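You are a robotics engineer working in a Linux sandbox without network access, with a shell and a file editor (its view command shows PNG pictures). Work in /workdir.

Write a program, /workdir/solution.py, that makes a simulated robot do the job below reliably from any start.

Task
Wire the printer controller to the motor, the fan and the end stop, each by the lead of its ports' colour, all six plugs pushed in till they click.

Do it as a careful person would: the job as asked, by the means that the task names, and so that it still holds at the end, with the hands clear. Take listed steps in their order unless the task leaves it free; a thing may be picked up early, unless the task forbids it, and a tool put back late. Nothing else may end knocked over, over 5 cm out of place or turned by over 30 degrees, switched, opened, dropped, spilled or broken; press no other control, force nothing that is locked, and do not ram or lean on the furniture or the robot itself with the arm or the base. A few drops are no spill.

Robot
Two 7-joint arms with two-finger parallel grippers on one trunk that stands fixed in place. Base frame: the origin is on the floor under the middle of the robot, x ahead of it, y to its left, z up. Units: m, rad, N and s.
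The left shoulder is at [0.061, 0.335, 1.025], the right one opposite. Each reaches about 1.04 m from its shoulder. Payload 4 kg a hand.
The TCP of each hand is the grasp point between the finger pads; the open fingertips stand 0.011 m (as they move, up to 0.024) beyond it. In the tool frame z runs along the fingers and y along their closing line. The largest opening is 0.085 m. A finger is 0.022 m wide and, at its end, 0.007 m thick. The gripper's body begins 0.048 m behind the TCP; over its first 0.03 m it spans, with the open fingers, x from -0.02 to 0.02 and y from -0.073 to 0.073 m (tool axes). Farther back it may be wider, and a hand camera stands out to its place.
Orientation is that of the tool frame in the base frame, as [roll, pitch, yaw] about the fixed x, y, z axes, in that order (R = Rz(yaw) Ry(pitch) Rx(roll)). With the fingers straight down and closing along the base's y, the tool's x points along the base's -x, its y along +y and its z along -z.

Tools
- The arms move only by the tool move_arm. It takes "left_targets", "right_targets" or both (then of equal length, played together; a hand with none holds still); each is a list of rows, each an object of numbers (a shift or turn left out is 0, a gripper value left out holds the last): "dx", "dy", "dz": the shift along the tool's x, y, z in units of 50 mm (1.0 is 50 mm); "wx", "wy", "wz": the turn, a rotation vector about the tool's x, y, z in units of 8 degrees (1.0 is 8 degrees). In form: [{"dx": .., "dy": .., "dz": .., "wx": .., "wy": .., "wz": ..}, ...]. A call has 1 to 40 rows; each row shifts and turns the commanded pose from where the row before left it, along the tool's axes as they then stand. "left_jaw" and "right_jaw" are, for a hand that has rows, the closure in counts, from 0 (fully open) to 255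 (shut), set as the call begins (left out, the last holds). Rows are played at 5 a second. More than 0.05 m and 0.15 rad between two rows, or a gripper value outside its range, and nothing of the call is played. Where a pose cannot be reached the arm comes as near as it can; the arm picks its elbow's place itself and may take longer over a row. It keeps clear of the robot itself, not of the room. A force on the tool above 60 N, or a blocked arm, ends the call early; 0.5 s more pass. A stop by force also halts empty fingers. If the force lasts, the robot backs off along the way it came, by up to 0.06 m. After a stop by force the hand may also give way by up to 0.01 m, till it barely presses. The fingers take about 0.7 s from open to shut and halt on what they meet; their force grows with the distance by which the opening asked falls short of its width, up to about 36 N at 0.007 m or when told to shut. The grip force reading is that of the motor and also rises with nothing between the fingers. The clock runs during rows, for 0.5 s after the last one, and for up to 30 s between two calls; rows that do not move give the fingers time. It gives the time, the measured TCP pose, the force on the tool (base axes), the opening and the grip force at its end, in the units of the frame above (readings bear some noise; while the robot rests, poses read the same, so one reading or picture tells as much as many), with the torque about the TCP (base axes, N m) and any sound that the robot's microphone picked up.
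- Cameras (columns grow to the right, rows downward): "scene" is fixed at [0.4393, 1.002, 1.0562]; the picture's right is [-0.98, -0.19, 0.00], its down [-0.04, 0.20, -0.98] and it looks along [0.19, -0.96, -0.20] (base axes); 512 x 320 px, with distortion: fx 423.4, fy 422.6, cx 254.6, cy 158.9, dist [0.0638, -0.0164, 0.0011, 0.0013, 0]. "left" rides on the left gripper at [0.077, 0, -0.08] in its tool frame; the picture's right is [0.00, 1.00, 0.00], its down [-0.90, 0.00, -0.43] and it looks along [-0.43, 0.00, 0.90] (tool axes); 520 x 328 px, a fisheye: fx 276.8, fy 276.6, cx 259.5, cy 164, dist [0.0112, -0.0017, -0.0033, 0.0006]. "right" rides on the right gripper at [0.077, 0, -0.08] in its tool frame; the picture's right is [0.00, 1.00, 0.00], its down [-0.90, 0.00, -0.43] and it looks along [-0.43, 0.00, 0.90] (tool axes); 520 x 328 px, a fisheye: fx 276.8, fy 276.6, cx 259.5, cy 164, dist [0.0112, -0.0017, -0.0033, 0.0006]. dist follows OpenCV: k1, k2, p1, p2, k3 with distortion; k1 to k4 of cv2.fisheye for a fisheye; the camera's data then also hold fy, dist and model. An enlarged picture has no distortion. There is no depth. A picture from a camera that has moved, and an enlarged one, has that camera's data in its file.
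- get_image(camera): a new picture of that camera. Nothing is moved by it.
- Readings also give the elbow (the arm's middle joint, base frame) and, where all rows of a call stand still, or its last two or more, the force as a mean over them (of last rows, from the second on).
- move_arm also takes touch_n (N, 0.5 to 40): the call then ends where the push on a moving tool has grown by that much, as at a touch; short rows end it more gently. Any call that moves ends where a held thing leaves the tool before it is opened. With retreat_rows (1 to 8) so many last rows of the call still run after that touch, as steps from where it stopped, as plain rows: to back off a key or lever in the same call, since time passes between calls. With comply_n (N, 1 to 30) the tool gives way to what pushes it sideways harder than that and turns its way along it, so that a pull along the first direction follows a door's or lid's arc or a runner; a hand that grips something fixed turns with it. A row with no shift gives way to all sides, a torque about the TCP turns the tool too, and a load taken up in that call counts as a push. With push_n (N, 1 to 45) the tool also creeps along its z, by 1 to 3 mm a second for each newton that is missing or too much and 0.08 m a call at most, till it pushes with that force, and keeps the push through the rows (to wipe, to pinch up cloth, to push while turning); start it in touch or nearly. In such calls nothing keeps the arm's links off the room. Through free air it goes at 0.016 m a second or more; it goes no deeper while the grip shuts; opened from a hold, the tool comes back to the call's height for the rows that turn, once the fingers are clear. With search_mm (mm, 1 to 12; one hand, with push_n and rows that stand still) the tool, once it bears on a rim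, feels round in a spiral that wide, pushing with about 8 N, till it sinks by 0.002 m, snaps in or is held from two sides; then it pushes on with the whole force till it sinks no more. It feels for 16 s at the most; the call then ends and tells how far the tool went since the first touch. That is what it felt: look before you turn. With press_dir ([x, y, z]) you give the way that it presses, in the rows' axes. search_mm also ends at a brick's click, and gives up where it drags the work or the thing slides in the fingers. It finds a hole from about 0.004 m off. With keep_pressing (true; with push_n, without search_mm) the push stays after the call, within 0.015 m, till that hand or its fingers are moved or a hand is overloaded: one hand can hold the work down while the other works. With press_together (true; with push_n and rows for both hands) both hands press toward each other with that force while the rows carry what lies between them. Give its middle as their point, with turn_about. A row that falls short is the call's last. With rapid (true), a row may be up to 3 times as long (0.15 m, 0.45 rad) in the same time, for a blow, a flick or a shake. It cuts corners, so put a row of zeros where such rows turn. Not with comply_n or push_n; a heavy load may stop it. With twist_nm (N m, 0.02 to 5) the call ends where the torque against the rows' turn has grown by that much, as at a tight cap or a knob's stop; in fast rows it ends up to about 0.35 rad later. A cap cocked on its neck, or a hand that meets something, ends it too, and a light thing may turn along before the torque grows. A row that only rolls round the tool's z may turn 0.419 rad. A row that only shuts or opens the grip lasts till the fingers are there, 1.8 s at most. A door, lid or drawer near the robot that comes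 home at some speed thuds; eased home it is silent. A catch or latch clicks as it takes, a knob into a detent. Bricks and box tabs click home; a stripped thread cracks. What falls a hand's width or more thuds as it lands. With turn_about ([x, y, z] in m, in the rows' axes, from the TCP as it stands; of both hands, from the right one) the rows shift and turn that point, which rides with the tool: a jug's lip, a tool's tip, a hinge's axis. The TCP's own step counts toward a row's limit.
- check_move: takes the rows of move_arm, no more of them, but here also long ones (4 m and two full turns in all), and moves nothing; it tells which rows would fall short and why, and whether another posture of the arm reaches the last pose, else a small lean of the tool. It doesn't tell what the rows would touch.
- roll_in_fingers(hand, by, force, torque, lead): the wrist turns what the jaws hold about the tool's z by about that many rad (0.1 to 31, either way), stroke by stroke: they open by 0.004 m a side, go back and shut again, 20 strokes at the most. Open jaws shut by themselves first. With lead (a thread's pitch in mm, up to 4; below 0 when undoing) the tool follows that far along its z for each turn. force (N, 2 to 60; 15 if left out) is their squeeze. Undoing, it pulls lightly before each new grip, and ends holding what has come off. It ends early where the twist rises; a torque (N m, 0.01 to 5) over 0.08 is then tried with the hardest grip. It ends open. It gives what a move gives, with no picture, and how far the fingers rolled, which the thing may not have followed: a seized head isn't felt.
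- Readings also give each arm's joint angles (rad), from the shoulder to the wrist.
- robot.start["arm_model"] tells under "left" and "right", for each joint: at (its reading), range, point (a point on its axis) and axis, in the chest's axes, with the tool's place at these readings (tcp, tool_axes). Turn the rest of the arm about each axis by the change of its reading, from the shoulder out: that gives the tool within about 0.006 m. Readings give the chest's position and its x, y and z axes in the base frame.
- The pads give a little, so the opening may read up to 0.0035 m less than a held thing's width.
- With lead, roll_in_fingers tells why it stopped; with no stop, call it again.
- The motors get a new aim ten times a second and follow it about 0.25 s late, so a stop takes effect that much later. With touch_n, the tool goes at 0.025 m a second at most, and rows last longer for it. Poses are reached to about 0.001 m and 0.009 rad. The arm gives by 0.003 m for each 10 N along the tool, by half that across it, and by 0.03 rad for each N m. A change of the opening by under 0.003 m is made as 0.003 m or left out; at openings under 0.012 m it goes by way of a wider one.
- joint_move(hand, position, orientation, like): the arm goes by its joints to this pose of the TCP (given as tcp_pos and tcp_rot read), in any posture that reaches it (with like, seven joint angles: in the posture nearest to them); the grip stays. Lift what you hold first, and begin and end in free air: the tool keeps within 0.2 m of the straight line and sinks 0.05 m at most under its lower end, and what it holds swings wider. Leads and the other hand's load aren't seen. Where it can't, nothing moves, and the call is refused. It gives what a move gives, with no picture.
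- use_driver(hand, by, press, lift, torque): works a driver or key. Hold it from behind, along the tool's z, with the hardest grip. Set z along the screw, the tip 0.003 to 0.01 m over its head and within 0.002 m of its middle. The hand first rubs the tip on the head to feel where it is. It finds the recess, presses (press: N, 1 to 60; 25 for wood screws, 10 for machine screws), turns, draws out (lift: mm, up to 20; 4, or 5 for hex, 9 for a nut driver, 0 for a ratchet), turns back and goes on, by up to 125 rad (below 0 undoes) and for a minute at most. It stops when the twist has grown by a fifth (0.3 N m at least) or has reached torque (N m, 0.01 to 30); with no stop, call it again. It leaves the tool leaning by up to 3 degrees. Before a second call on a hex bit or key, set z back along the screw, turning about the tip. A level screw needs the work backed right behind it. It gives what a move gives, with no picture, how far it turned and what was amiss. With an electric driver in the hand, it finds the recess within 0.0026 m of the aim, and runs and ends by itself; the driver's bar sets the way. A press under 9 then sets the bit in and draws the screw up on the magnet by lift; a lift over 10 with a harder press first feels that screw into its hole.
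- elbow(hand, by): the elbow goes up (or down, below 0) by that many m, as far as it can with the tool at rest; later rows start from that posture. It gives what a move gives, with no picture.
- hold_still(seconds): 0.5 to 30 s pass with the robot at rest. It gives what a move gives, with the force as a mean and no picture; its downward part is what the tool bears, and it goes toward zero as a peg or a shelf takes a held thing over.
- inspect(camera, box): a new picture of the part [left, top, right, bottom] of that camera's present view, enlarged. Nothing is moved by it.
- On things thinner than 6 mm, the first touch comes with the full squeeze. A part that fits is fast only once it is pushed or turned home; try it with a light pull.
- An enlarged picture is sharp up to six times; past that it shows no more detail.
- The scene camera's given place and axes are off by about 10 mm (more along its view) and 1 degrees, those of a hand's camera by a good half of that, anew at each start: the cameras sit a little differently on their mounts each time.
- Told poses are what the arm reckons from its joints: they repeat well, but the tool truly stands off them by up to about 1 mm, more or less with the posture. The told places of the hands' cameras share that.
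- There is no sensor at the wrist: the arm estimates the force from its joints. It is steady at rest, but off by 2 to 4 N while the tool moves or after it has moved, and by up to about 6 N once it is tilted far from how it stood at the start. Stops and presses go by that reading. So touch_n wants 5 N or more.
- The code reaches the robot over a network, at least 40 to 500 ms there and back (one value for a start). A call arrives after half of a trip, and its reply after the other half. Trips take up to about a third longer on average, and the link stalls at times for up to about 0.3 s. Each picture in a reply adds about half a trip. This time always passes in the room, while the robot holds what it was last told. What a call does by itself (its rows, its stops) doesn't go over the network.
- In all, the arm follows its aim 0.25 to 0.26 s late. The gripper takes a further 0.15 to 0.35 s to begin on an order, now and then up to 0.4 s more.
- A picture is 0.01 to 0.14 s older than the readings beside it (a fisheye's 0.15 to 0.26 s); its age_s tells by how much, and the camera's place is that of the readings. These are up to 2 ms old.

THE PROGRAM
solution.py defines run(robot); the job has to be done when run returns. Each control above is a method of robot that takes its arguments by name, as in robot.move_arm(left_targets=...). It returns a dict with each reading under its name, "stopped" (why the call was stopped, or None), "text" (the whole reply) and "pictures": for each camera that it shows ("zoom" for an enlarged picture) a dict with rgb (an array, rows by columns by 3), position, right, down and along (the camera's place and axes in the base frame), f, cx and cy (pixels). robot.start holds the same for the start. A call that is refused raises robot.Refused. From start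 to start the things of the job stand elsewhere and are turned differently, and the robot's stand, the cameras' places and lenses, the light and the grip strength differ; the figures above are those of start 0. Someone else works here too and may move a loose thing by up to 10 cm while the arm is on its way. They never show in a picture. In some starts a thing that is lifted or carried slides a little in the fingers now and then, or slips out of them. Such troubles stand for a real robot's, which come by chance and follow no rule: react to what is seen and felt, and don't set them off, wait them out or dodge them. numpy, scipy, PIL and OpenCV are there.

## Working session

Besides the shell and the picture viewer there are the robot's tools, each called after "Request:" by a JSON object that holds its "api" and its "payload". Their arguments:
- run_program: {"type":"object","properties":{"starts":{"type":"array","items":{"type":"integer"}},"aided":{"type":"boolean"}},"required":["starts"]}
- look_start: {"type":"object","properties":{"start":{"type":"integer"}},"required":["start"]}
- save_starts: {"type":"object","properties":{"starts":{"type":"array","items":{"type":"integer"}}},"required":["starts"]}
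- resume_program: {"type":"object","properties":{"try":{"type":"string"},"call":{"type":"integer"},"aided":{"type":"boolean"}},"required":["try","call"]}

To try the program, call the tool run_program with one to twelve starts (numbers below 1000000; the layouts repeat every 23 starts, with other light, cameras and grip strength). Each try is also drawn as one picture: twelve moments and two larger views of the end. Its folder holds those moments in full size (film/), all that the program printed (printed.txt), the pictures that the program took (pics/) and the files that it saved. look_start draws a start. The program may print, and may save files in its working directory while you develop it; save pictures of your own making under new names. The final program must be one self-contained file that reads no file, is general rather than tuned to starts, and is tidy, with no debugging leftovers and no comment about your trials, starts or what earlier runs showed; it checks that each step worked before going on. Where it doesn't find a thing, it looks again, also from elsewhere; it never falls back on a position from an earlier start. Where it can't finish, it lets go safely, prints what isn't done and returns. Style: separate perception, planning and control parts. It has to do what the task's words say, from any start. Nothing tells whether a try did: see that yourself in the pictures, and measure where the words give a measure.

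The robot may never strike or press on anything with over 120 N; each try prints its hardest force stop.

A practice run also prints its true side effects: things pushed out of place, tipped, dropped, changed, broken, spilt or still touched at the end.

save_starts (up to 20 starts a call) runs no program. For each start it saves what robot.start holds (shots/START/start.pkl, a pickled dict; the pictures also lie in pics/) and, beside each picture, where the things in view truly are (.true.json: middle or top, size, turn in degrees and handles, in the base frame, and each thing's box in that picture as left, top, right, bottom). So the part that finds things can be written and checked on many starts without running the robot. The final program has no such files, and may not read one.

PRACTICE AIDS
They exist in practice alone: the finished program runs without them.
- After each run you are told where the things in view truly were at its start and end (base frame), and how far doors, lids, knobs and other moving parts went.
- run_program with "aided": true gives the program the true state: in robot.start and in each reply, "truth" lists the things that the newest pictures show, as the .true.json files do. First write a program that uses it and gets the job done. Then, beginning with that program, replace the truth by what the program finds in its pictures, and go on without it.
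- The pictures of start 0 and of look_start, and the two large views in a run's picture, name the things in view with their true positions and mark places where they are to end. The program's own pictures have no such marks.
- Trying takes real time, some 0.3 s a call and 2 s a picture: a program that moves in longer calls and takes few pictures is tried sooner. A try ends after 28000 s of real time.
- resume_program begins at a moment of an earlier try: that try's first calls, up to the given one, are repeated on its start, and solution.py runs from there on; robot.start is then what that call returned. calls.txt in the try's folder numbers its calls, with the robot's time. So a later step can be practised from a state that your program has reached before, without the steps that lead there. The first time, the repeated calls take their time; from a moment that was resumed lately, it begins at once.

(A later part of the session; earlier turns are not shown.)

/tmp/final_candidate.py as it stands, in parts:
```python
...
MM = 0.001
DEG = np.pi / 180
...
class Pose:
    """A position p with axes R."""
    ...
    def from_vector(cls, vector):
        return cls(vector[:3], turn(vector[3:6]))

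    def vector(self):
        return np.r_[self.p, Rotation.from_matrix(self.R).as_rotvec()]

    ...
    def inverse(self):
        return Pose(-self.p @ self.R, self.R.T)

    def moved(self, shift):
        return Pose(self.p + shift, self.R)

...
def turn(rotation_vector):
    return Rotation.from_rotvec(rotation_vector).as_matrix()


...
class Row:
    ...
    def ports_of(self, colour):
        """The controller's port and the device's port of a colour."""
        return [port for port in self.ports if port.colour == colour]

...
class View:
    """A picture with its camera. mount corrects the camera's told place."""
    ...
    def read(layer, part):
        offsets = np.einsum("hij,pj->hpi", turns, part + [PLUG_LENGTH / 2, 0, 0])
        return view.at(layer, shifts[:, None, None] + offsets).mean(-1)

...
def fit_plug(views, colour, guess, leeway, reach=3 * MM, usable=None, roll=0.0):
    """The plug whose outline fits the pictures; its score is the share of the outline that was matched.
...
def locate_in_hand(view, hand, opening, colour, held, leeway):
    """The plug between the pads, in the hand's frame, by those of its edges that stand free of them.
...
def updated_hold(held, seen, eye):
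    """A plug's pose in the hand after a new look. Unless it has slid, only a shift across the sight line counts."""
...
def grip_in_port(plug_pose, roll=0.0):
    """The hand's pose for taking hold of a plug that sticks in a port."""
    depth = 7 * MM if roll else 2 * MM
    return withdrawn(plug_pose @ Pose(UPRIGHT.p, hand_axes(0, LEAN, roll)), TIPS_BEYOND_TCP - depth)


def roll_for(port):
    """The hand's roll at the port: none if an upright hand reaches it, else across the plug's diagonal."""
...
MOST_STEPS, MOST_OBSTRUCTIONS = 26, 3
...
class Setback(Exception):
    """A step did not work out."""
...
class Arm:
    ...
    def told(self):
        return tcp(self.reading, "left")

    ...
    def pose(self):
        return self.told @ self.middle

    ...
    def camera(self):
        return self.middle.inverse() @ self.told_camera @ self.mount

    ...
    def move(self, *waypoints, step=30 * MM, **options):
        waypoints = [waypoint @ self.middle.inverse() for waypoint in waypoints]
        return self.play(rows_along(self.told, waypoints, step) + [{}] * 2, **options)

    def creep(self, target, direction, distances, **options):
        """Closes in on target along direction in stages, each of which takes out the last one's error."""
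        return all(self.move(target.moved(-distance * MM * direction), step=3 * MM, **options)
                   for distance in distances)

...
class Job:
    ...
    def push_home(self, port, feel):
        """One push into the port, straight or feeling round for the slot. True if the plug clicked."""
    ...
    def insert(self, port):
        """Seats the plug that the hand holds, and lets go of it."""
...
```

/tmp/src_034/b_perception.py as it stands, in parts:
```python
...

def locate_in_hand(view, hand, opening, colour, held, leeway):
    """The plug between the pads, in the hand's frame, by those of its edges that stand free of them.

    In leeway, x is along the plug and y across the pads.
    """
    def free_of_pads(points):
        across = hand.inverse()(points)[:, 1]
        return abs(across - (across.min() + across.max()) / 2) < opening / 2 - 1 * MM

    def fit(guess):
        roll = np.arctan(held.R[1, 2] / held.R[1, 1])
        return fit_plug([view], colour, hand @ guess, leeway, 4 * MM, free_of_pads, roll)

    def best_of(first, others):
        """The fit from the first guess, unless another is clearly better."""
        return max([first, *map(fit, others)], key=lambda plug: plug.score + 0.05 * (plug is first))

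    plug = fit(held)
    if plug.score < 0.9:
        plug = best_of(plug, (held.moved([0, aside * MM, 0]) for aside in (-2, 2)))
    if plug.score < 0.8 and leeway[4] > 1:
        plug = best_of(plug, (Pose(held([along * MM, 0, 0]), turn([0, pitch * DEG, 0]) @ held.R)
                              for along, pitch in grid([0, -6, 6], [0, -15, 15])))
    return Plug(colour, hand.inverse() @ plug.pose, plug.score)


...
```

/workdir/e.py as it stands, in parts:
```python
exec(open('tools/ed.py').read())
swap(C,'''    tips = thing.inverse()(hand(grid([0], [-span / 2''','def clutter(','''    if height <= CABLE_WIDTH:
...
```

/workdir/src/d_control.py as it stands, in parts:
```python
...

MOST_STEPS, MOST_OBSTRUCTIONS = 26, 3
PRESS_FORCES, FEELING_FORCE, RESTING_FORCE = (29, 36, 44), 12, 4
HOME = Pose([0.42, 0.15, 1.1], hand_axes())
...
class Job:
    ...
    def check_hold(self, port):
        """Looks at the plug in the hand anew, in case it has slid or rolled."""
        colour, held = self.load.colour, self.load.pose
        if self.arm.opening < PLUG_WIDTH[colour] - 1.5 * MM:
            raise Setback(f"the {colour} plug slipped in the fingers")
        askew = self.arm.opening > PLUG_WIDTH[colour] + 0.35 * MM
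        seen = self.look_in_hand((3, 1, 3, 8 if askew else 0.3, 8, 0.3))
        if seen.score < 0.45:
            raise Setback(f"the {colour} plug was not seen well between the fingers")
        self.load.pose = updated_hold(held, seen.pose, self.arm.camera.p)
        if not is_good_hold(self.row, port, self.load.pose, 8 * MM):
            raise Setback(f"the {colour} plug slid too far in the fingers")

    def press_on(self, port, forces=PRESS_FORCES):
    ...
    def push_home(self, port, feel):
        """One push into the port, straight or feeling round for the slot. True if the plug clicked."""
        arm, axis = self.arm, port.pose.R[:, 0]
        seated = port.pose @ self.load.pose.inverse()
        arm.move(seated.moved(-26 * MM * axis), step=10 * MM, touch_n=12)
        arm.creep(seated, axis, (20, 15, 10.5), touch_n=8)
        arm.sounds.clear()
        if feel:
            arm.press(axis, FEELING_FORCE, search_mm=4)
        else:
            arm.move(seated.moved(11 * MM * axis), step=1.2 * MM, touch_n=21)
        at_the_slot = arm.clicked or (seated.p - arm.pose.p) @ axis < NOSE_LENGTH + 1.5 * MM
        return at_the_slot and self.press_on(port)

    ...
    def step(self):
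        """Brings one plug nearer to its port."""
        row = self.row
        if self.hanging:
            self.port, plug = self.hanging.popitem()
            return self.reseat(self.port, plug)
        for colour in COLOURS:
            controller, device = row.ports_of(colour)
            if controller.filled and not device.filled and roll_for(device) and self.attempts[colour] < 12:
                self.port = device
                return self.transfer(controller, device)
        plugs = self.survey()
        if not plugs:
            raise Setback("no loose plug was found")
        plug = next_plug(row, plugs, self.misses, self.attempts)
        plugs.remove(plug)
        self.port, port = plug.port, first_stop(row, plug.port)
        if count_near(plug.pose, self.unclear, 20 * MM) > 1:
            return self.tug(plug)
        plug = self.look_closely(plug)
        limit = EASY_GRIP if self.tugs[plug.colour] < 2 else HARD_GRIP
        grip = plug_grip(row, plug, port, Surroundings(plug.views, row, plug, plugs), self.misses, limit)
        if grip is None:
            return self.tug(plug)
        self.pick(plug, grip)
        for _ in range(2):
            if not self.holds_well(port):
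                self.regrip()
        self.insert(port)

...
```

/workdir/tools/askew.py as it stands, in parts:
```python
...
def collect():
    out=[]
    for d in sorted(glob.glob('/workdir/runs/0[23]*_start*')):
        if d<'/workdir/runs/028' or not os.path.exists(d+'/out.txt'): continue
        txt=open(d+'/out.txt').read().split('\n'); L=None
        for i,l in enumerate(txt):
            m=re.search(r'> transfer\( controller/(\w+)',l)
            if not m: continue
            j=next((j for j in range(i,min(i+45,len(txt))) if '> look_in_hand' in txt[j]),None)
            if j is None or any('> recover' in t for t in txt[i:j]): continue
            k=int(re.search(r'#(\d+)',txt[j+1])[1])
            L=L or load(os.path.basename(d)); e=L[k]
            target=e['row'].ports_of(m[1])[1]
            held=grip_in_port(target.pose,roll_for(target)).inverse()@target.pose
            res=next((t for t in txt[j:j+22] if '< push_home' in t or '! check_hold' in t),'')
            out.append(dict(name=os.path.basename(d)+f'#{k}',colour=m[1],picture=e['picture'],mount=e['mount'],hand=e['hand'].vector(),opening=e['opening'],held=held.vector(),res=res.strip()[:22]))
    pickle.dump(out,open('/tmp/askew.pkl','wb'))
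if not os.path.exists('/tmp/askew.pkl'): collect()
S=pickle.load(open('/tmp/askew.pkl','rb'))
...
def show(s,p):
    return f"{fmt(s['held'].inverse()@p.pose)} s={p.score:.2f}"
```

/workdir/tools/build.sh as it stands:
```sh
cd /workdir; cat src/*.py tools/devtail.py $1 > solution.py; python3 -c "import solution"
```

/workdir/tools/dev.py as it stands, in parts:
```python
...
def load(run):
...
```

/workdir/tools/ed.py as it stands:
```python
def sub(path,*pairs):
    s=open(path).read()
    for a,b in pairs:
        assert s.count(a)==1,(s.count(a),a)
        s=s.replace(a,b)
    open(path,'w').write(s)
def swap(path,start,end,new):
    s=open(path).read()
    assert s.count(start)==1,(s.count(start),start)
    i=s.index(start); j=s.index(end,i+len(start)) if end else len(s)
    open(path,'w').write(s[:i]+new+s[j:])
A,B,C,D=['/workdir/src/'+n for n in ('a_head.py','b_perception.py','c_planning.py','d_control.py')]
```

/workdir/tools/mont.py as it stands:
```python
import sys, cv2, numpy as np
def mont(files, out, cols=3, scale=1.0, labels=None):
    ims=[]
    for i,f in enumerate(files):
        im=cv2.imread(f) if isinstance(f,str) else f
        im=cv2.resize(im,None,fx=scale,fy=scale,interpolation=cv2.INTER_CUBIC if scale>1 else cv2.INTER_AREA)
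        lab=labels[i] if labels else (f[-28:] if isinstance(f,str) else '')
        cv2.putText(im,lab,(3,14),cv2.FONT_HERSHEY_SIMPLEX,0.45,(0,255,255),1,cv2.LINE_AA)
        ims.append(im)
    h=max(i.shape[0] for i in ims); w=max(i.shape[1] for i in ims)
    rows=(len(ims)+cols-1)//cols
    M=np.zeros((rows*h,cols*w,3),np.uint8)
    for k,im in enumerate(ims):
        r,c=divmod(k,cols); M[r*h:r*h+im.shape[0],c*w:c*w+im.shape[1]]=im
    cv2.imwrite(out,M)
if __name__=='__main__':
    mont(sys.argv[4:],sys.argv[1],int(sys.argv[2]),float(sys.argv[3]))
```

```bash
cd /workdir; grep -A24 "insert( fan/red" runs/037_start46022/out.txt | sed -e 's/ q \[[^]]*\] e \[[^]]*\]//' -e "s/, 'press_dir': \[[^]]*\]//" -e 's/stops so far: [0-9]*//' | grep -E "#|look_in_hand Plug|!|insert" | cut -c1-200; grep -h "finger_force\|grip force" runs/037_start46022/out.txt | head -3
```

```text
     > insert( fan/red )
       #126 t292 move 11 {'touch_n': 10} <[751.  220.3 785.1] [-139.5    9.1  -82.3]> F [1.7, -0.7, 0.2] o 16.8
           #127 inspect [229, 186, 317, 285]
         < look_in_hand Plug(red <[-16.23  -0.46  19.38] [-139.9  -12.6 -179.7]> s=1.00)
         #128 t295 move 5 {'touch_n': 12} <[751.3 248.6 783.8] [-139.4    9.   -81.9]> F [0.0, 1.8, 0.5] o 16.8
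         #129 t296 move 5 {'touch_n': 8} <[750.7 255.5 783.7] [-139.     9.3  -81.3]> F [0.2, 2.5, 0.8] o 16.8
         #130 t298 move 4 {'touch_n': 8} <[750.8 260.3 784.3] [-139.3    9.8  -81.9]> F [-0.1, 1.6, 0.6] o 16.8
         #131 t299 move 4 {'touch_n': 8} <[749.7 264.4 783.1] [-138.9    9.4  -81.3]> F [-0.2, 2.0, 0.3] o 16.8
         #132 t304 move 21 {'touch_n': 21} <[751.  269.3 784.1] [-139.4    8.3  -82.6]> F [-3.3, -15.3, 3.0] o 16.8
           #133 t306 move 8 {'push_n': 29} <[751.3 272.5 782.9] [-139.7    7.2  -84.3]> F [-1.0, -26.2, 3.6] o 16.8
           #134 t309 move 8 {'push_n': 36} <[751.7 281.8 782.5] [-140.6    5.4  -86. ]> F [0.8, 0.2, 1.2] o 16.8  stopped in row 8 (left hand): the arm was blocked; the commanded pose is now the measu
           #135 t311 move 8 {'push_n': 4} <[752.  282.1 782.7] [-140.5    5.1  -86.5]> F [0.7, -4.1, 0.4] o 16.8 
         #136 t316 move 20 {'touch_n': 40} <[751.2 261.7 782.4] [-140.5    5.1  -86. ]> F [0.6, 2.4, 0.4] o 16.8 
         #137 t318 move 6 {'touch_n': 40} <[752.1 255.8 782.8] [-140.5    5.1  -86.5]> F [0.8, 1.8, 1.6] o 16.8 
       #138 t320 move 10 {'touch_n': 12} <[750.3 219.8 783.6] [-139.3    9.6  -81.6]> F [0.1, 1.4, 0.5] o 16.8 
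           #139 inspect [224, 186, 312, 286]
     > insert( fan/red )
       #186 t440 move 11 {'touch_n': 10} <[750.8 219.3 786.4] [-139.4    8.9  -82.6]> F [0.3, 1.4, 2.3] o 16.8 
           #187 inspect [229, 185, 317, 284]
         < look_in_hand Plug(red <[-16.36  -0.29  20.32] [-139.9  -11.5 -180. ]> s=1.00)
         #188 t442 move 5 {'touch_n': 12} <[750.1 248.5 785.3] [-139.4    8.9  -82.6]> F [1.2, 0.7, -0.4] o 16.4 
         #189 t444 move 5 {'touch_n': 8} <[750.1 255.2 784.3] [-139.4    8.9  -82.6]> F [0.8, 1.6, -0.9] o 16.4 
         #190 t445 move 4 {'touch_n': 8} <[749.6 259.4 785.2] [-139.1    8.5  -82.6]> F [0.3, 1.4, -0.9] o 16.4 
         #191 t447 move 4 {'touch_n': 8} <[749.8 265.2 784.4] [-139.4    8.9  -82.6]> F [0.0, 2.1, -0.7] o 16.4 
         #192 t451 move 20 {'touch_n': 21} <[749.6 269.4 785.1] [-139.6    7.9  -83.8]> F [-1.6, -13.1, 0.1] o 16.4 
           #193 t454 move 8 {'push_n': 29} <[749.9 274.1 785.2] [-139.9    6.4  -85.5]> F [1.1, -26.3, 2.3] o 12.8 
           #194 t456 move 8 {'push_n': 36} <[749.  275.2 785.5] [-140.6    4.1  -87.8]> F [0.0, 1.5, -0.9] o 12.8  stopped in row 8 (left hand): the arm was blocked; the commanded pose is now the meas
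           #195 t459 move 8 {'push_n': 44} <[747.9 276.7 787.1] [-141.3    0.3  -92.1]> F [1.2, -1.0, 0.9] o 12.8  stopped in row 8 (left hand): the arm was blocked; the commanded pose is now the meas
           #196 t461 move 8 {'push_n': 4} <[748.4 276.8 786.6] [-141.3    0.2  -92.5]> F [3.0, -4.1, 1.4] o 12.8 
         #197 t466 move 20 {'touch_n': 40} <[747.4 255.  786.3] [-141.3    0.2  -92.1]> F [0.1, 1.1, 0.2] o 12.8 
         #198 t468 move 5 {'touch_n': 40} <[748.6 250.6 787.7] [-141.2    0.2  -92.5]> F [0.6, 0.9, -0.6] o 12.8 
       #199 t470 move 9 {'touch_n': 12} <[749.7 219.8 783.9] [-139.3    8.6  -82.5]> F [1.6, 2.1, 0.2] o 12.8 
     > insert( fan/red )
       #246 t584 move 11 {'touch_n': 10} <[751.2 219.4 786.2] [-139.     9.2  -82.7]> F [0.6, 2.0, -1.1] o 16.4 
           #247 inspect [229, 187, 317, 286]
         < look_in_hand Plug(red <[-17.38   0.35  18.89] [-149.9  -11.5  179.7]> s=0.85)
         #248 t586 move 5 {'touch_n': 12} <[754.2 247.7 785.4] [-149.7   10.   -84.6]> F [0.2, 0.9, -0.8] o 16.4 
         #249 t588 move 5 {'touch_n': 8} <[752.6 254.  785.5] [-149.3   10.4  -84.5]> F [0.2, 1.2, -0.1] o 16.4 
         #250 t589 move 4 {'touch_n': 8} <[753.4 260.  785.6] [-149.3   10.4  -84.5]> F [-0.5, 1.5, 0.4] o 16.4 
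         #251 t591 move 4 {'touch_n': 8} <[753.  263.6 785.4] [-149.4    9.7  -84.5]> F [0.3, 1.1, 0.6] o 16.4 
         #252 t596 move 21 {'touch_n': 21} <[754.  270.6 786.1] [-149.5    9.5  -85.4]> F [2.2, -11.8, 1.8] o 16.4 
           #253 t598 move 8 {'push_n': 29} <[754.5 280.2 786.3] [-149.8    8.4  -86.3]> F [2.4, -25.5, 0.8] o 16.4 heard: snap 
           #254 t600 move 8 {'push_n': 4} <[754.8 279.9 785.9] [-149.6    9.5  -84.9]> F [2.7, -4.2, 1.4] o 16.4 
           #255 t603 move 6 {'left_jaw': 175} <[754.8 279.9 786. ] [-149.8    9.4  -84.9]> F [0.2, 1.5, 0.2] o 26.8 
         #256 t605 move 7  <[734.2 277.9 818.7] [-149.7   10.1  -84.4]> F [0.6, 2.7, 0.0] o 26.8 
```

```bash
cd /workdir; cat tools/transfers.py | head -30; cat tools/slides.py | head -30; grep -n "finger_force" -r tools/*.py src/*.py | head
```

```text
import re,sys,glob,numpy as np
for fn in sorted(glob.glob('/workdir/runs/0*/out.txt')):
    L=open(fn).read().split('\n')
    for i,l in enumerate(L):
        m=re.search(r'> transfer\( controller/(\w+).* (fan|end stop)/',l)
        if not m: continue
        ops=[];hold=[];first=None;end=''
        for k in L[i+1:]:
            if re.match(r'^(> |= |! transfer)',k) : break
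            o=re.search(r"#\d+ .*?move \d+ (\{.*\})? ?<\[(.*?)\] \[(.*?)\]> F (\[.*?\]) o ([\d.]+)",k)
            if o and first is None and "255" in (o[1] or ''): first=o[2]
            if o and first and (not ops or abs(ops[-1]-float(o[5]))>0.25): ops.append(float(o[5]))
            h=re.search(r'< look_in_hand Plug\(\w+ (.*)\)',k)
            if h: hold.append(re.sub(r' +',' ',h[1]))
            if '! ' in k: end='FAIL'
        print(fn.split('/')[-2],m[1][:3],first,ops[:4],hold[:1],end)
import re,sys,glob,numpy as np
# holds seen at the pick and again before the push
for fn in sorted(sum([glob.glob(f'/workdir/runs/{r}*/out.txt') for r in sys.argv[1:]],[])):
    L=open(fn).read().split('\n'); prev=None; out=[]; F=[]
    for l in L:
        if re.search(r'> (close_on|take_hold|push_home|transfer)',l): prev=None
        o=re.search(r"F (\[.*?\]) o",l)
        if o: F.append(np.linalg.norm(eval(o[1])))
        h=re.search(r'< look_in_hand Plug\((\w+) <(.*)> s=([\d.]+)',l)
        if h:
            v=np.array([float(x) for x in re.findall(r'-?\d+\.?\d*',h[2])])
            if prev is not None and float(h[3])>0.3:
                d=v-prev; d[3:]=(d[3:]+180)%360-180
                big=np.hypot(d[0],d[2])>1.5 or abs(d[4])>2.5
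                out.append(f"[{h[1][0]} {d[0]:.1f} {d[2]:.1f} p{d[4]:.0f} F{max(F):.0f}]" if big else '.')
            prev=v if float(h[3])>0.3 else None; F=[0]
    print(fn.split('/')[-2],' '.join(out))
tools/exp.py:8:        s.say(tag,'t',r['clock'],'p',(np.array(r['left_tcp_pos'])*1000).round(1).tolist(),'rot',np.degrees(r['left_tcp_rot']).round(1).tolist(),'F',r['left_force'],'o',r['left_opening'],r['left_finger_force'],*[e[:150] for e in extra])
```

```bash
cd /workdir; cat > /tmp/st4.py <<'E'
import re,glob,numpy as np,collections
C=collections.Counter()
for f in sorted(glob.glob('runs/0[23]*_start*/out.txt')):
    L=open(f).read().split('\n')
    for i,l in enumerate(L):
        if '> push_home(' in l:
            o=lambda q: float(re.search(r'\] o ([\d.]+)',q)[1])
            before=next(L[j] for j in range(i,0,-1) if re.search(r'#\d+ t',L[j]))
            j=i+1; seq=[]
            while j<len(L) and '< push_home' not in L[j] and '! push_home' not in L[j]: seq.append(L[j]); j+=1
            cr=[q for q in seq if "'touch_n': 8" in q]
            if not cr: continue
            R=abs(abs(float(re.search(r'\] \[\s*(\S+)',cr[-1])[1]))-180)>10
            d=o(cr[-1])-o(before); ok='True' in L[j]
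            C[(R,round(d,1),ok)]+=1
            if abs(d)>0.2: print(f[5:-8],l.strip()[12:30],R,o(before),[o(q) for q in cr],ok)
print(sorted(C.items()))
E
python3 /tmp/st4.py
cat > /tmp/t.py <<'E'
exec(open('tools/askew.py').read())
np.set_printoptions(precision=1)
L=load('037_start46022'); e=L[81]
cam=e['hand'].inverse()@e['view'].told
extra=[]
for k,colour,o in ((104,'yellow',18.3),(174,'yellow',18.1),(241,'yellow',18.1),(362,'red',16.1),(459,'red',16.8),(506,'yellow',18.8)):
    f=f'runs/036_start46022/pics/{k}_zoom'; pic=json.load(open(f+'.json')); pic['rgb']=cv2.imread(f+'.png')[...,::-1].copy()
    v=View(pic,Pose.from_vector(e['mount'])); target=e['row'].ports_of(colour)[1]
    extra.append(dict(name=f'036_start46022#{k}',colour=colour,picture=pic,mount=e['mount'],hand=(v.told@cam.inverse()).vector(),opening=o*MM,held=(grip_in_port(target.pose,roll_for(target)).inverse()@target.pose).vector(),res=''))
S0=[s for s in pickle.load(open('/tmp/askew.pkl','rb')) if not s['name'].startswith('036')]
pickle.dump(S0+extra,open('/tmp/askew.pkl','wb'))
exec(open('tools/askew.py').read())
np.set_printoptions(precision=1)
for s in S:
    p=locate_in_hand(s['view'],s['hand'],s['opening'],s['colour'],s['held'],(3,1,3,8,8,0.3))
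    if p.score<0.8:
        print(s['name'].replace('_start',' ').ljust(14),s['colour'][0],f"{s['opening']*1000:.1f}",show(s,p),s['res'])
        for r in (-24,-12,12):
            q=locate_in_hand(s['view'],s['hand'],s['opening'],s['colour'],s['held']@Pose(R=turn([r*DEG,0,0])),(3,1,3,8,8,0.3))
            print('      from',r,show(s,q))
E
python3 /tmp/t.py
```

```text
020_start25  controller/red fe False 13.2 [13.2, 13.2, 12.7] True
022_start35  controller/red fe False 13.2 [13.2, 13.2, 12.9] True
022_start42  fan/red feel=Fals False 13.3 [13.3, 13.3, 12.9] True
028_start536  controller/red fe False 13.3 [12.8, 12.8, 12.8] True
030 1017#67    y 18.7 [ 0.5 -0.7 -0.6] [-0.8  0.  -0.1] s=0.79 < push_home True
      from -24 [ 0.5 -0.7 -0.6] [-0.9 -0.  -0.1] s=0.78
      from -12 [ 0.5 -0.7 -0.6] [-0.9  0.  -0.1] s=0.79
      from 12 [ 0.5 -0.6 -0.6] [-0.7  0.  -0.1] s=0.79
030 1020#158   r 16.7 [1.4 0.2 1.5] [ 1.2 -3.4  2.9] s=0.73 < push_home True
      from -24 [0.4 0.4 2. ] [ 0.8 -3.1  1.8] s=0.73
      from -12 [1.  0.3 1.7] [ 1.  -3.4  2.4] s=0.73
      from 12 [1.5 0.2 1.5] [ 1.2 -3.2  3.2] s=0.73
030 1022#140   y 15.5 [0.7 0.7 3.2] [-31.9  -2.3   1.6] s=0.76 ! check_hold Setback('
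      from -24 [0.7 0.7 3.2] [-32.4  -2.4   1. ] s=0.76
      from -12 [0.7 0.7 3.2] [-32.2  -2.3   1.3] s=0.75
      from 12 [0.1 0.3 2.7] [ 18.7 -10.1   8.6] s=0.08
033 2010#142   y 18.5 [0.9 0.4 1. ] [-9.   0.9 -0.7] s=0.66 < push_home True
      from -24 [1.1 0.4 0.9] [-9.   0.7 -0.4] s=0.68
      from -12 [1.  0.4 0.9] [-9.   0.8 -0.6] s=0.67
      from 12 [0.8 0.4 1.1] [-9.   0.9 -0.9] s=0.65
033 2010#188   r 16.3 [ 0.9  0.3 -0. ] [-11.4  -2.4   1.9] s=0.54 < push_home False
      from -24 [-0.   0.5  0.4] [-12.1  -1.5   0.8] s=0.50
      from -12 [0.3 0.4 0.2] [-11.8  -1.9   1.2] s=0.51
      from 12 [ 4.3 -1.6 -2.2] [-13.3   7.7  -3.1] s=0.58
034 2010#82    y 18.9 [1.  0.  0.6] [ -2.3 -10.1   6.6] s=0.75 ! check_hold Setback('
      from -24 [ 1.5 -0.1  0.4] [ -2.3 -10.8   7.3] s=0.70
      from -12 [0.6 0.1 0.8] [ -2.8 -10.1   5.5] s=0.74
      from 12 [0.9 0.  0.7] [ -2.5 -10.3   6.1] s=0.75
034 2010#129   y 18.1 [1.3 0.3 1.2] [-16.7  -0.4   0.1] s=0.67 < push_home False
      from -24 [1.4 0.2 1.1] [-16.9  -0.5   0. ] s=0.69
      from -12 [1.4 0.3 1.2] [-16.8  -0.4   0.1] s=0.69
      from 12 [1.2 0.3 1.2] [-16.6  -0.3   0.1] s=0.70
034 2010#190   y 18.9 [0.6 0.  0.8] [-1.1 -1.   0.6] s=0.71 < push_home True
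      from -24 [ 0.5 -0.   0.8] [-1.3 -1.   0.3] s=0.74
      from -12 [-1.8  0.5  2. ] [-2.4  1.  -2.1] s=0.77
      from 12 [0.6 0.  0.8] [-0.9 -1.   0.7] s=0.72
034 2014#79    y 18.7 [ 0.4 -0.4 -0.2] [-1.  -0.4  0.2] s=0.79 < push_home True
      from -24 [-4.6  1.   2.4] [-3.   3.7 -4.4] s=0.92
      from -12 [ 0.4 -0.4 -0.2] [-1.  -0.5  0.2] s=0.79
      from 12 [ 0.3 -0.4 -0.2] [-0.9 -0.4  0.2] s=0.79
034 2017#82    y 18.9 [1.  0.1 0.6] [-0.7 -0.1 -0. ] s=0.78 < push_home True
      from -24 [-4.   1.6  3.4] [-2.9  4.2 -4.6] s=0.88
      from -12 [1.  0.1 0.6] [-0.8 -0.1 -0. ] s=0.78
      from 12 [1.1 0.1 0.6] [-0.7 -0.2  0.1] s=0.77
034 2017#190   r 16.7 [ 1.  -0.5  0.2] [-0.2 -0.4  0.3] s=0.77 < push_home True
      from -24 [-3.2  1.   2.4] [-1.8  2.7 -4.5] s=0.85
      from -12 [-2.4  0.8  2.1] [-0.9  1.6 -2.7] s=0.88
      from 12 [-1.5  0.6  1.5] [-0.4  2.3 -0.3] s=0.91
036 46022#104  y 18.3 [0.4 0.4 1.2] [-10.9  -0.4   0.2] s=0.80 
      from -24 [0.5 0.3 1.1] [-11.1  -0.4   0.1] s=0.80
      from -12 [0.5 0.3 1.2] [-11.   -0.4   0.1] s=0.80
      from 12 [0.4 0.4 1.2] [-10.8  -0.4   0.2] s=0.80
036 46022#174  y 18.1 [-0.   0.2  1. ] [-15.   -1.7   1. ] s=0.79 
      from -24 [-0.2  0.2  1.1] [-15.4  -1.7   0.6] s=0.78
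      from -12 [-0.1  0.2  1. ] [-15.2  -1.7   0.8] s=0.79
      from 12 [0.  0.3 0.9] [-14.7  -1.6   1.2] s=0.78
036 46022#241  y 18.1 [-0.3  0.7  1.7] [-16.8  -1.5   0.8] s=0.75 
      from -24 [-0.3  0.6  1.7] [-17.2  -1.6   0.5] s=0.77
      from -12 [-0.2  0.6  1.7] [-17.1  -1.5   0.6] s=0.76
      from 12 [-0.3  0.7  1.7] [-16.6  -1.4   0.9] s=0.75
036 46022#362  r 16.1 [-0.8  0.7  1.5] [-13.4  -0.6   0.5] s=0.79 
      from -24 [-1.   0.7  1.5] [-13.6  -0.6   0.3] s=0.82
      from -12 [-0.9  0.7  1.5] [-13.5  -0.6   0.4] s=0.81
      from 12 [-0.8  0.7  1.4] [-13.3  -0.6   0.6] s=0.81Traceback (most recent call last):
  File "/tmp/st4.py", line 8, in <module>
    before=next(L[j] for j in range(i,0,-1) if re.search(r'#\d+ t',L[j]))
StopIteration
```

```bash
cd /workdir; sed -i "s/before=next(L\[j\] for j in range(i,0,-1) if re.search(r'#\\\\d+ t',L\[j\]))/before=next((L[j] for j in range(i,0,-1) if re.search(r'#\\\\d+ t',L[j])),None)\n            if before is None: continue/" /tmp/st4.py; python3 /tmp/st4.py; python3 - <<'E'
import glob,json,sys,cv2
sys.path.insert(0,'tools')
from mont import mont
fs=[f for f in sorted(glob.glob('runs/036_start46022/pics/*.png')) if any(a<=int(f.split('/')[-1][:3])<=b for a,b in ((174,200),(241,268),(362,385)))]
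print([f.split('/')[-1] for f in fs])
ims=[cv2.resize(cv2.imread(f),(300,330),interpolation=cv2.INTER_AREA) for f in fs]
mont(ims[:15],'view/a.png',5,1.0,[f.split('/')[-1][:3] for f in fs])
E
```

```text
020_start25  controller/red fe False 13.2 [13.2, 13.2, 12.7] True
022_start35  controller/red fe False 13.2 [13.2, 13.2, 12.9] True
022_start42  fan/red feel=Fals False 13.3 [13.3, 13.3, 12.9] True
028_start536  controller/red fe False 13.3 [12.8, 12.8, 12.8] True
030_start1019  controller/red fe False 13.1 [12.8, 12.8, 12.8] True
030_start1020  controller/red fe False 13.2 [13.2, 13.2, 12.7] True
030_start1022  end stop/yellow f True 18.8 [18.3, 18.3, 18.3] False
030_start1022  controller/red fe False 13.2 [12.7, 12.7, 12.7] True
030_start1023  fan/red feel=Fals False 13.3 [13.3, 12.7, 12.7] True
032_start1032  controller/red fe False 13.3 [13.3, 12.9, 12.9] True
033_start2003  controller/red fe False 13.1 [12.8, 12.8, 12.8] True
033_start2008  controller/red fe False 13.2 [12.8, 12.8, 12.8] True
033_start2009  controller/red fe False 13.2 [12.9, 12.9, 12.9] True
033_start2010  end stop/yellow f True 18.9 [18.5, 18.5, 18.5] False
033_start2010  controller/red fe False 13.3 [12.9, 12.9, 12.9] True
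034_start2019  controller/red fe False 13.2 [12.9, 12.9, 12.9] True
037_start46022  fan/red feel=Fals True 16.8 [16.4, 16.4, 16.4] False
[((False, -0.6, True), 1), ((False, -0.5, True), 4), ((False, -0.4, True), 4), ((False, -0.3, True), 5), ((False, 0.0, False), 5), ((False, 0.0, True), 500), ((True, -0.5, False), 1), ((True, -0.4, False), 2), ((True, 0.0, False), 8), ((True, 0.0, True), 76)]
['174_zoom.png', '188_zoom.png', '191_left.png', '197_zoom.png', '199_zoom.png', '241_zoom.png', '255_zoom.png', '258_left.png', '264_zoom.png', '266_zoom.png', '268_zoom.png', '362_zoom.png', '378_zoom.png', '380_zoom.png', '382_zoom.png', '384_zoom.png']
```

View /workdir/view/a.png

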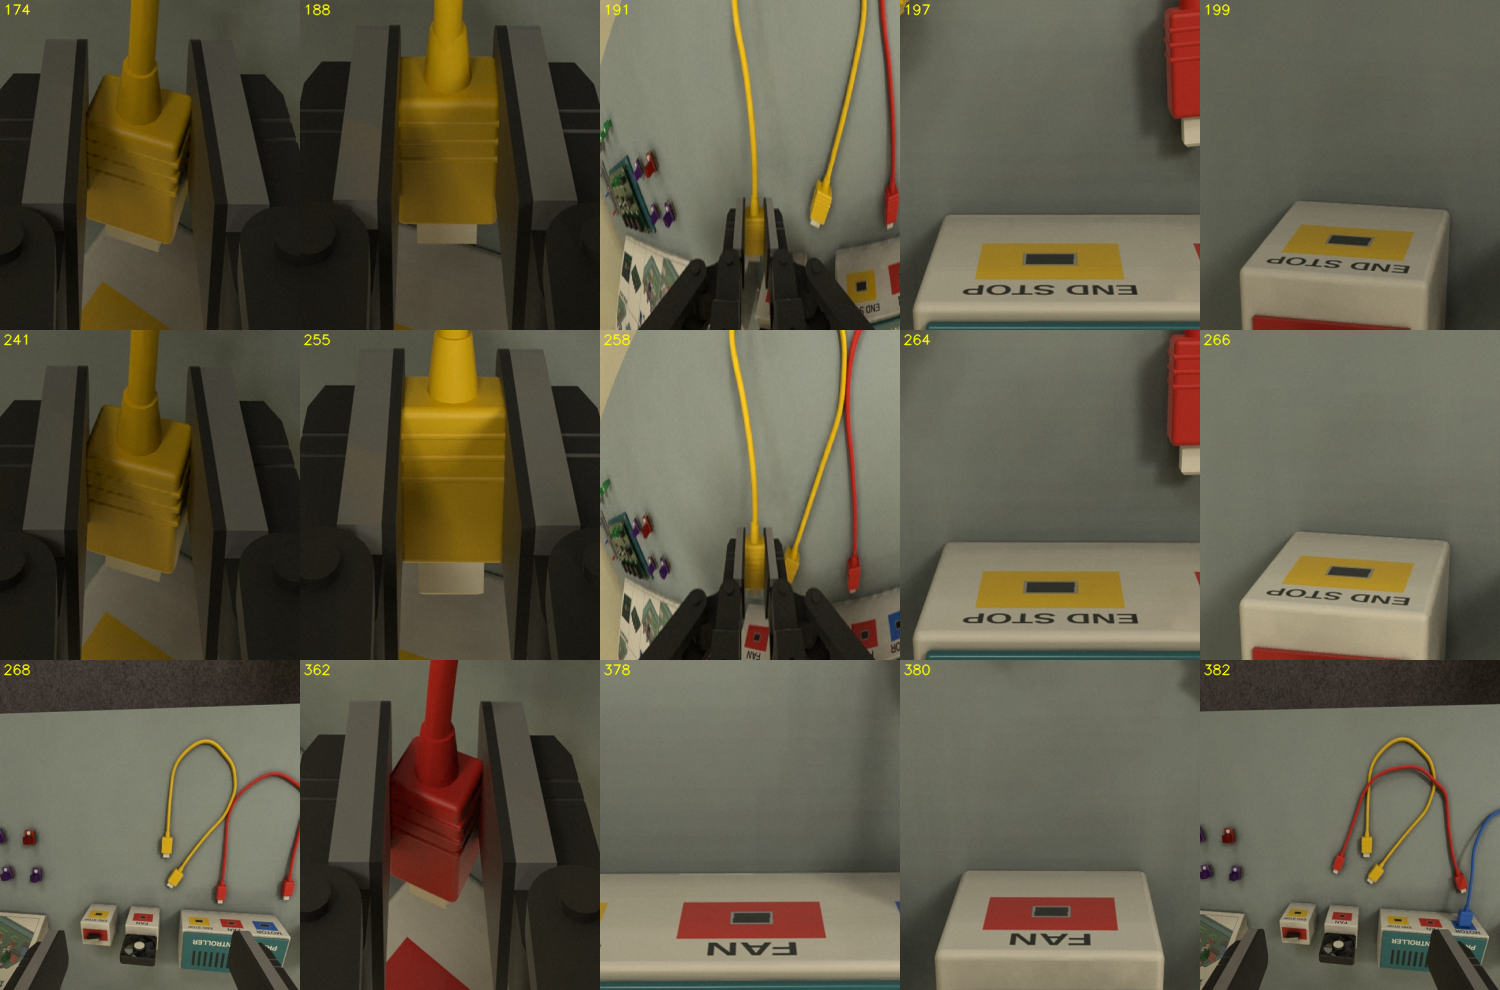

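```bash
cd /workdir; python3 - <<'E'
exec(open('tools/ed.py').read())
sub(B,('''def locate_in_hand(view, hand, opening, colour, held, leeway):''','''def roll_between_pads(held):
    """How far a plug at the pose held is rolled from lying flat against the pads."""
    return np.arctan(held.R[1, 2] / held.R[1, 1])


def locate_in_hand(view, hand, opening, colour, held, leeway):'''),
('''        roll = np.arctan(held.R[1, 2] / held.R[1, 1])
        return fit_plug([view], colour, hand @ guess, leeway, 4 * MM, free_of_pads, roll)
''','''        return fit_plug([view], colour, hand @ guess, leeway, 4 * MM, free_of_pads, roll_between_pads(held))
'''))
sub(D,('''MOST_STEPS, MOST_OBSTRUCTIONS = 26, 3
''','''MOST_STEPS, MOST_STEPS_PER_LEAD, MOST_OBSTRUCTIONS = 48, 22, 3
MOST_ROLL = 10 * DEG  # a plug that has rolled farther between the pads gives way when it is pushed
'''),
('''        self.load.pose = updated_hold(held, seen.pose, self.arm.camera.p)
''','''        self.load.pose = updated_hold(held, seen.pose, self.arm.camera.p)
        if askew and abs(roll_between_pads(self.load.pose) - roll_for(port)) > MOST_ROLL:
            raise Setback(f"the {colour} plug rolled in the fingers")
'''),
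('''        seated = port.pose @ self.load.pose.inverse()
        arm.move(seated.moved(-26 * MM * axis), step=10 * MM, touch_n=12)
        arm.creep(seated, axis, (20, 15, 10.5), touch_n=8)
''','''        seated, opening = port.pose @ self.load.pose.inverse(), arm.opening
        arm.move(seated.moved(-26 * MM * axis), step=10 * MM, touch_n=12)
        arm.creep(seated, axis, (20, 15, 10.5), touch_n=8)
        if roll_for(port) and arm.opening < opening - 0.2 * MM:  # the plug has rolled since it was seen
            return False
'''),
('''            if controller.filled and not device.filled and roll_for(device) and self.attempts[colour] < 12:
''','''            midway = controller.filled and not device.filled and roll_for(device)
            if midway and self.attempts[colour] < MOST_STEPS_PER_LEAD:
'''))
E
awk 'length>120{print FILENAME": "FNR}' src/*.py; python3 - <<'E'
exec(open('tools/askew.py').read())
L=load('037_start46022'); row=L[81]['row']
for s in S[-10:]:
    p=locate_in_hand(s['view'],s['hand'],s['opening'],s['colour'],s['held'],(3,1,3,8,8,0.3))
    print(s['name'],round((roll_between_pads(p.pose)-roll_for(row.ports_of(s['colour'])[1]))/DEG,1))
E
sh tools/build.sh
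```

```text
037_start46022#81 0.0
037_start46022#127 -0.5
037_start46022#187 -0.4
037_start46022#247 9.6
036_start46022#104 10.9
036_start46022#174 15.0
036_start46022#241 16.8
036_start46022#362 13.4
036_start46022#459 -0.5
036_start46022#506 -0.1
```

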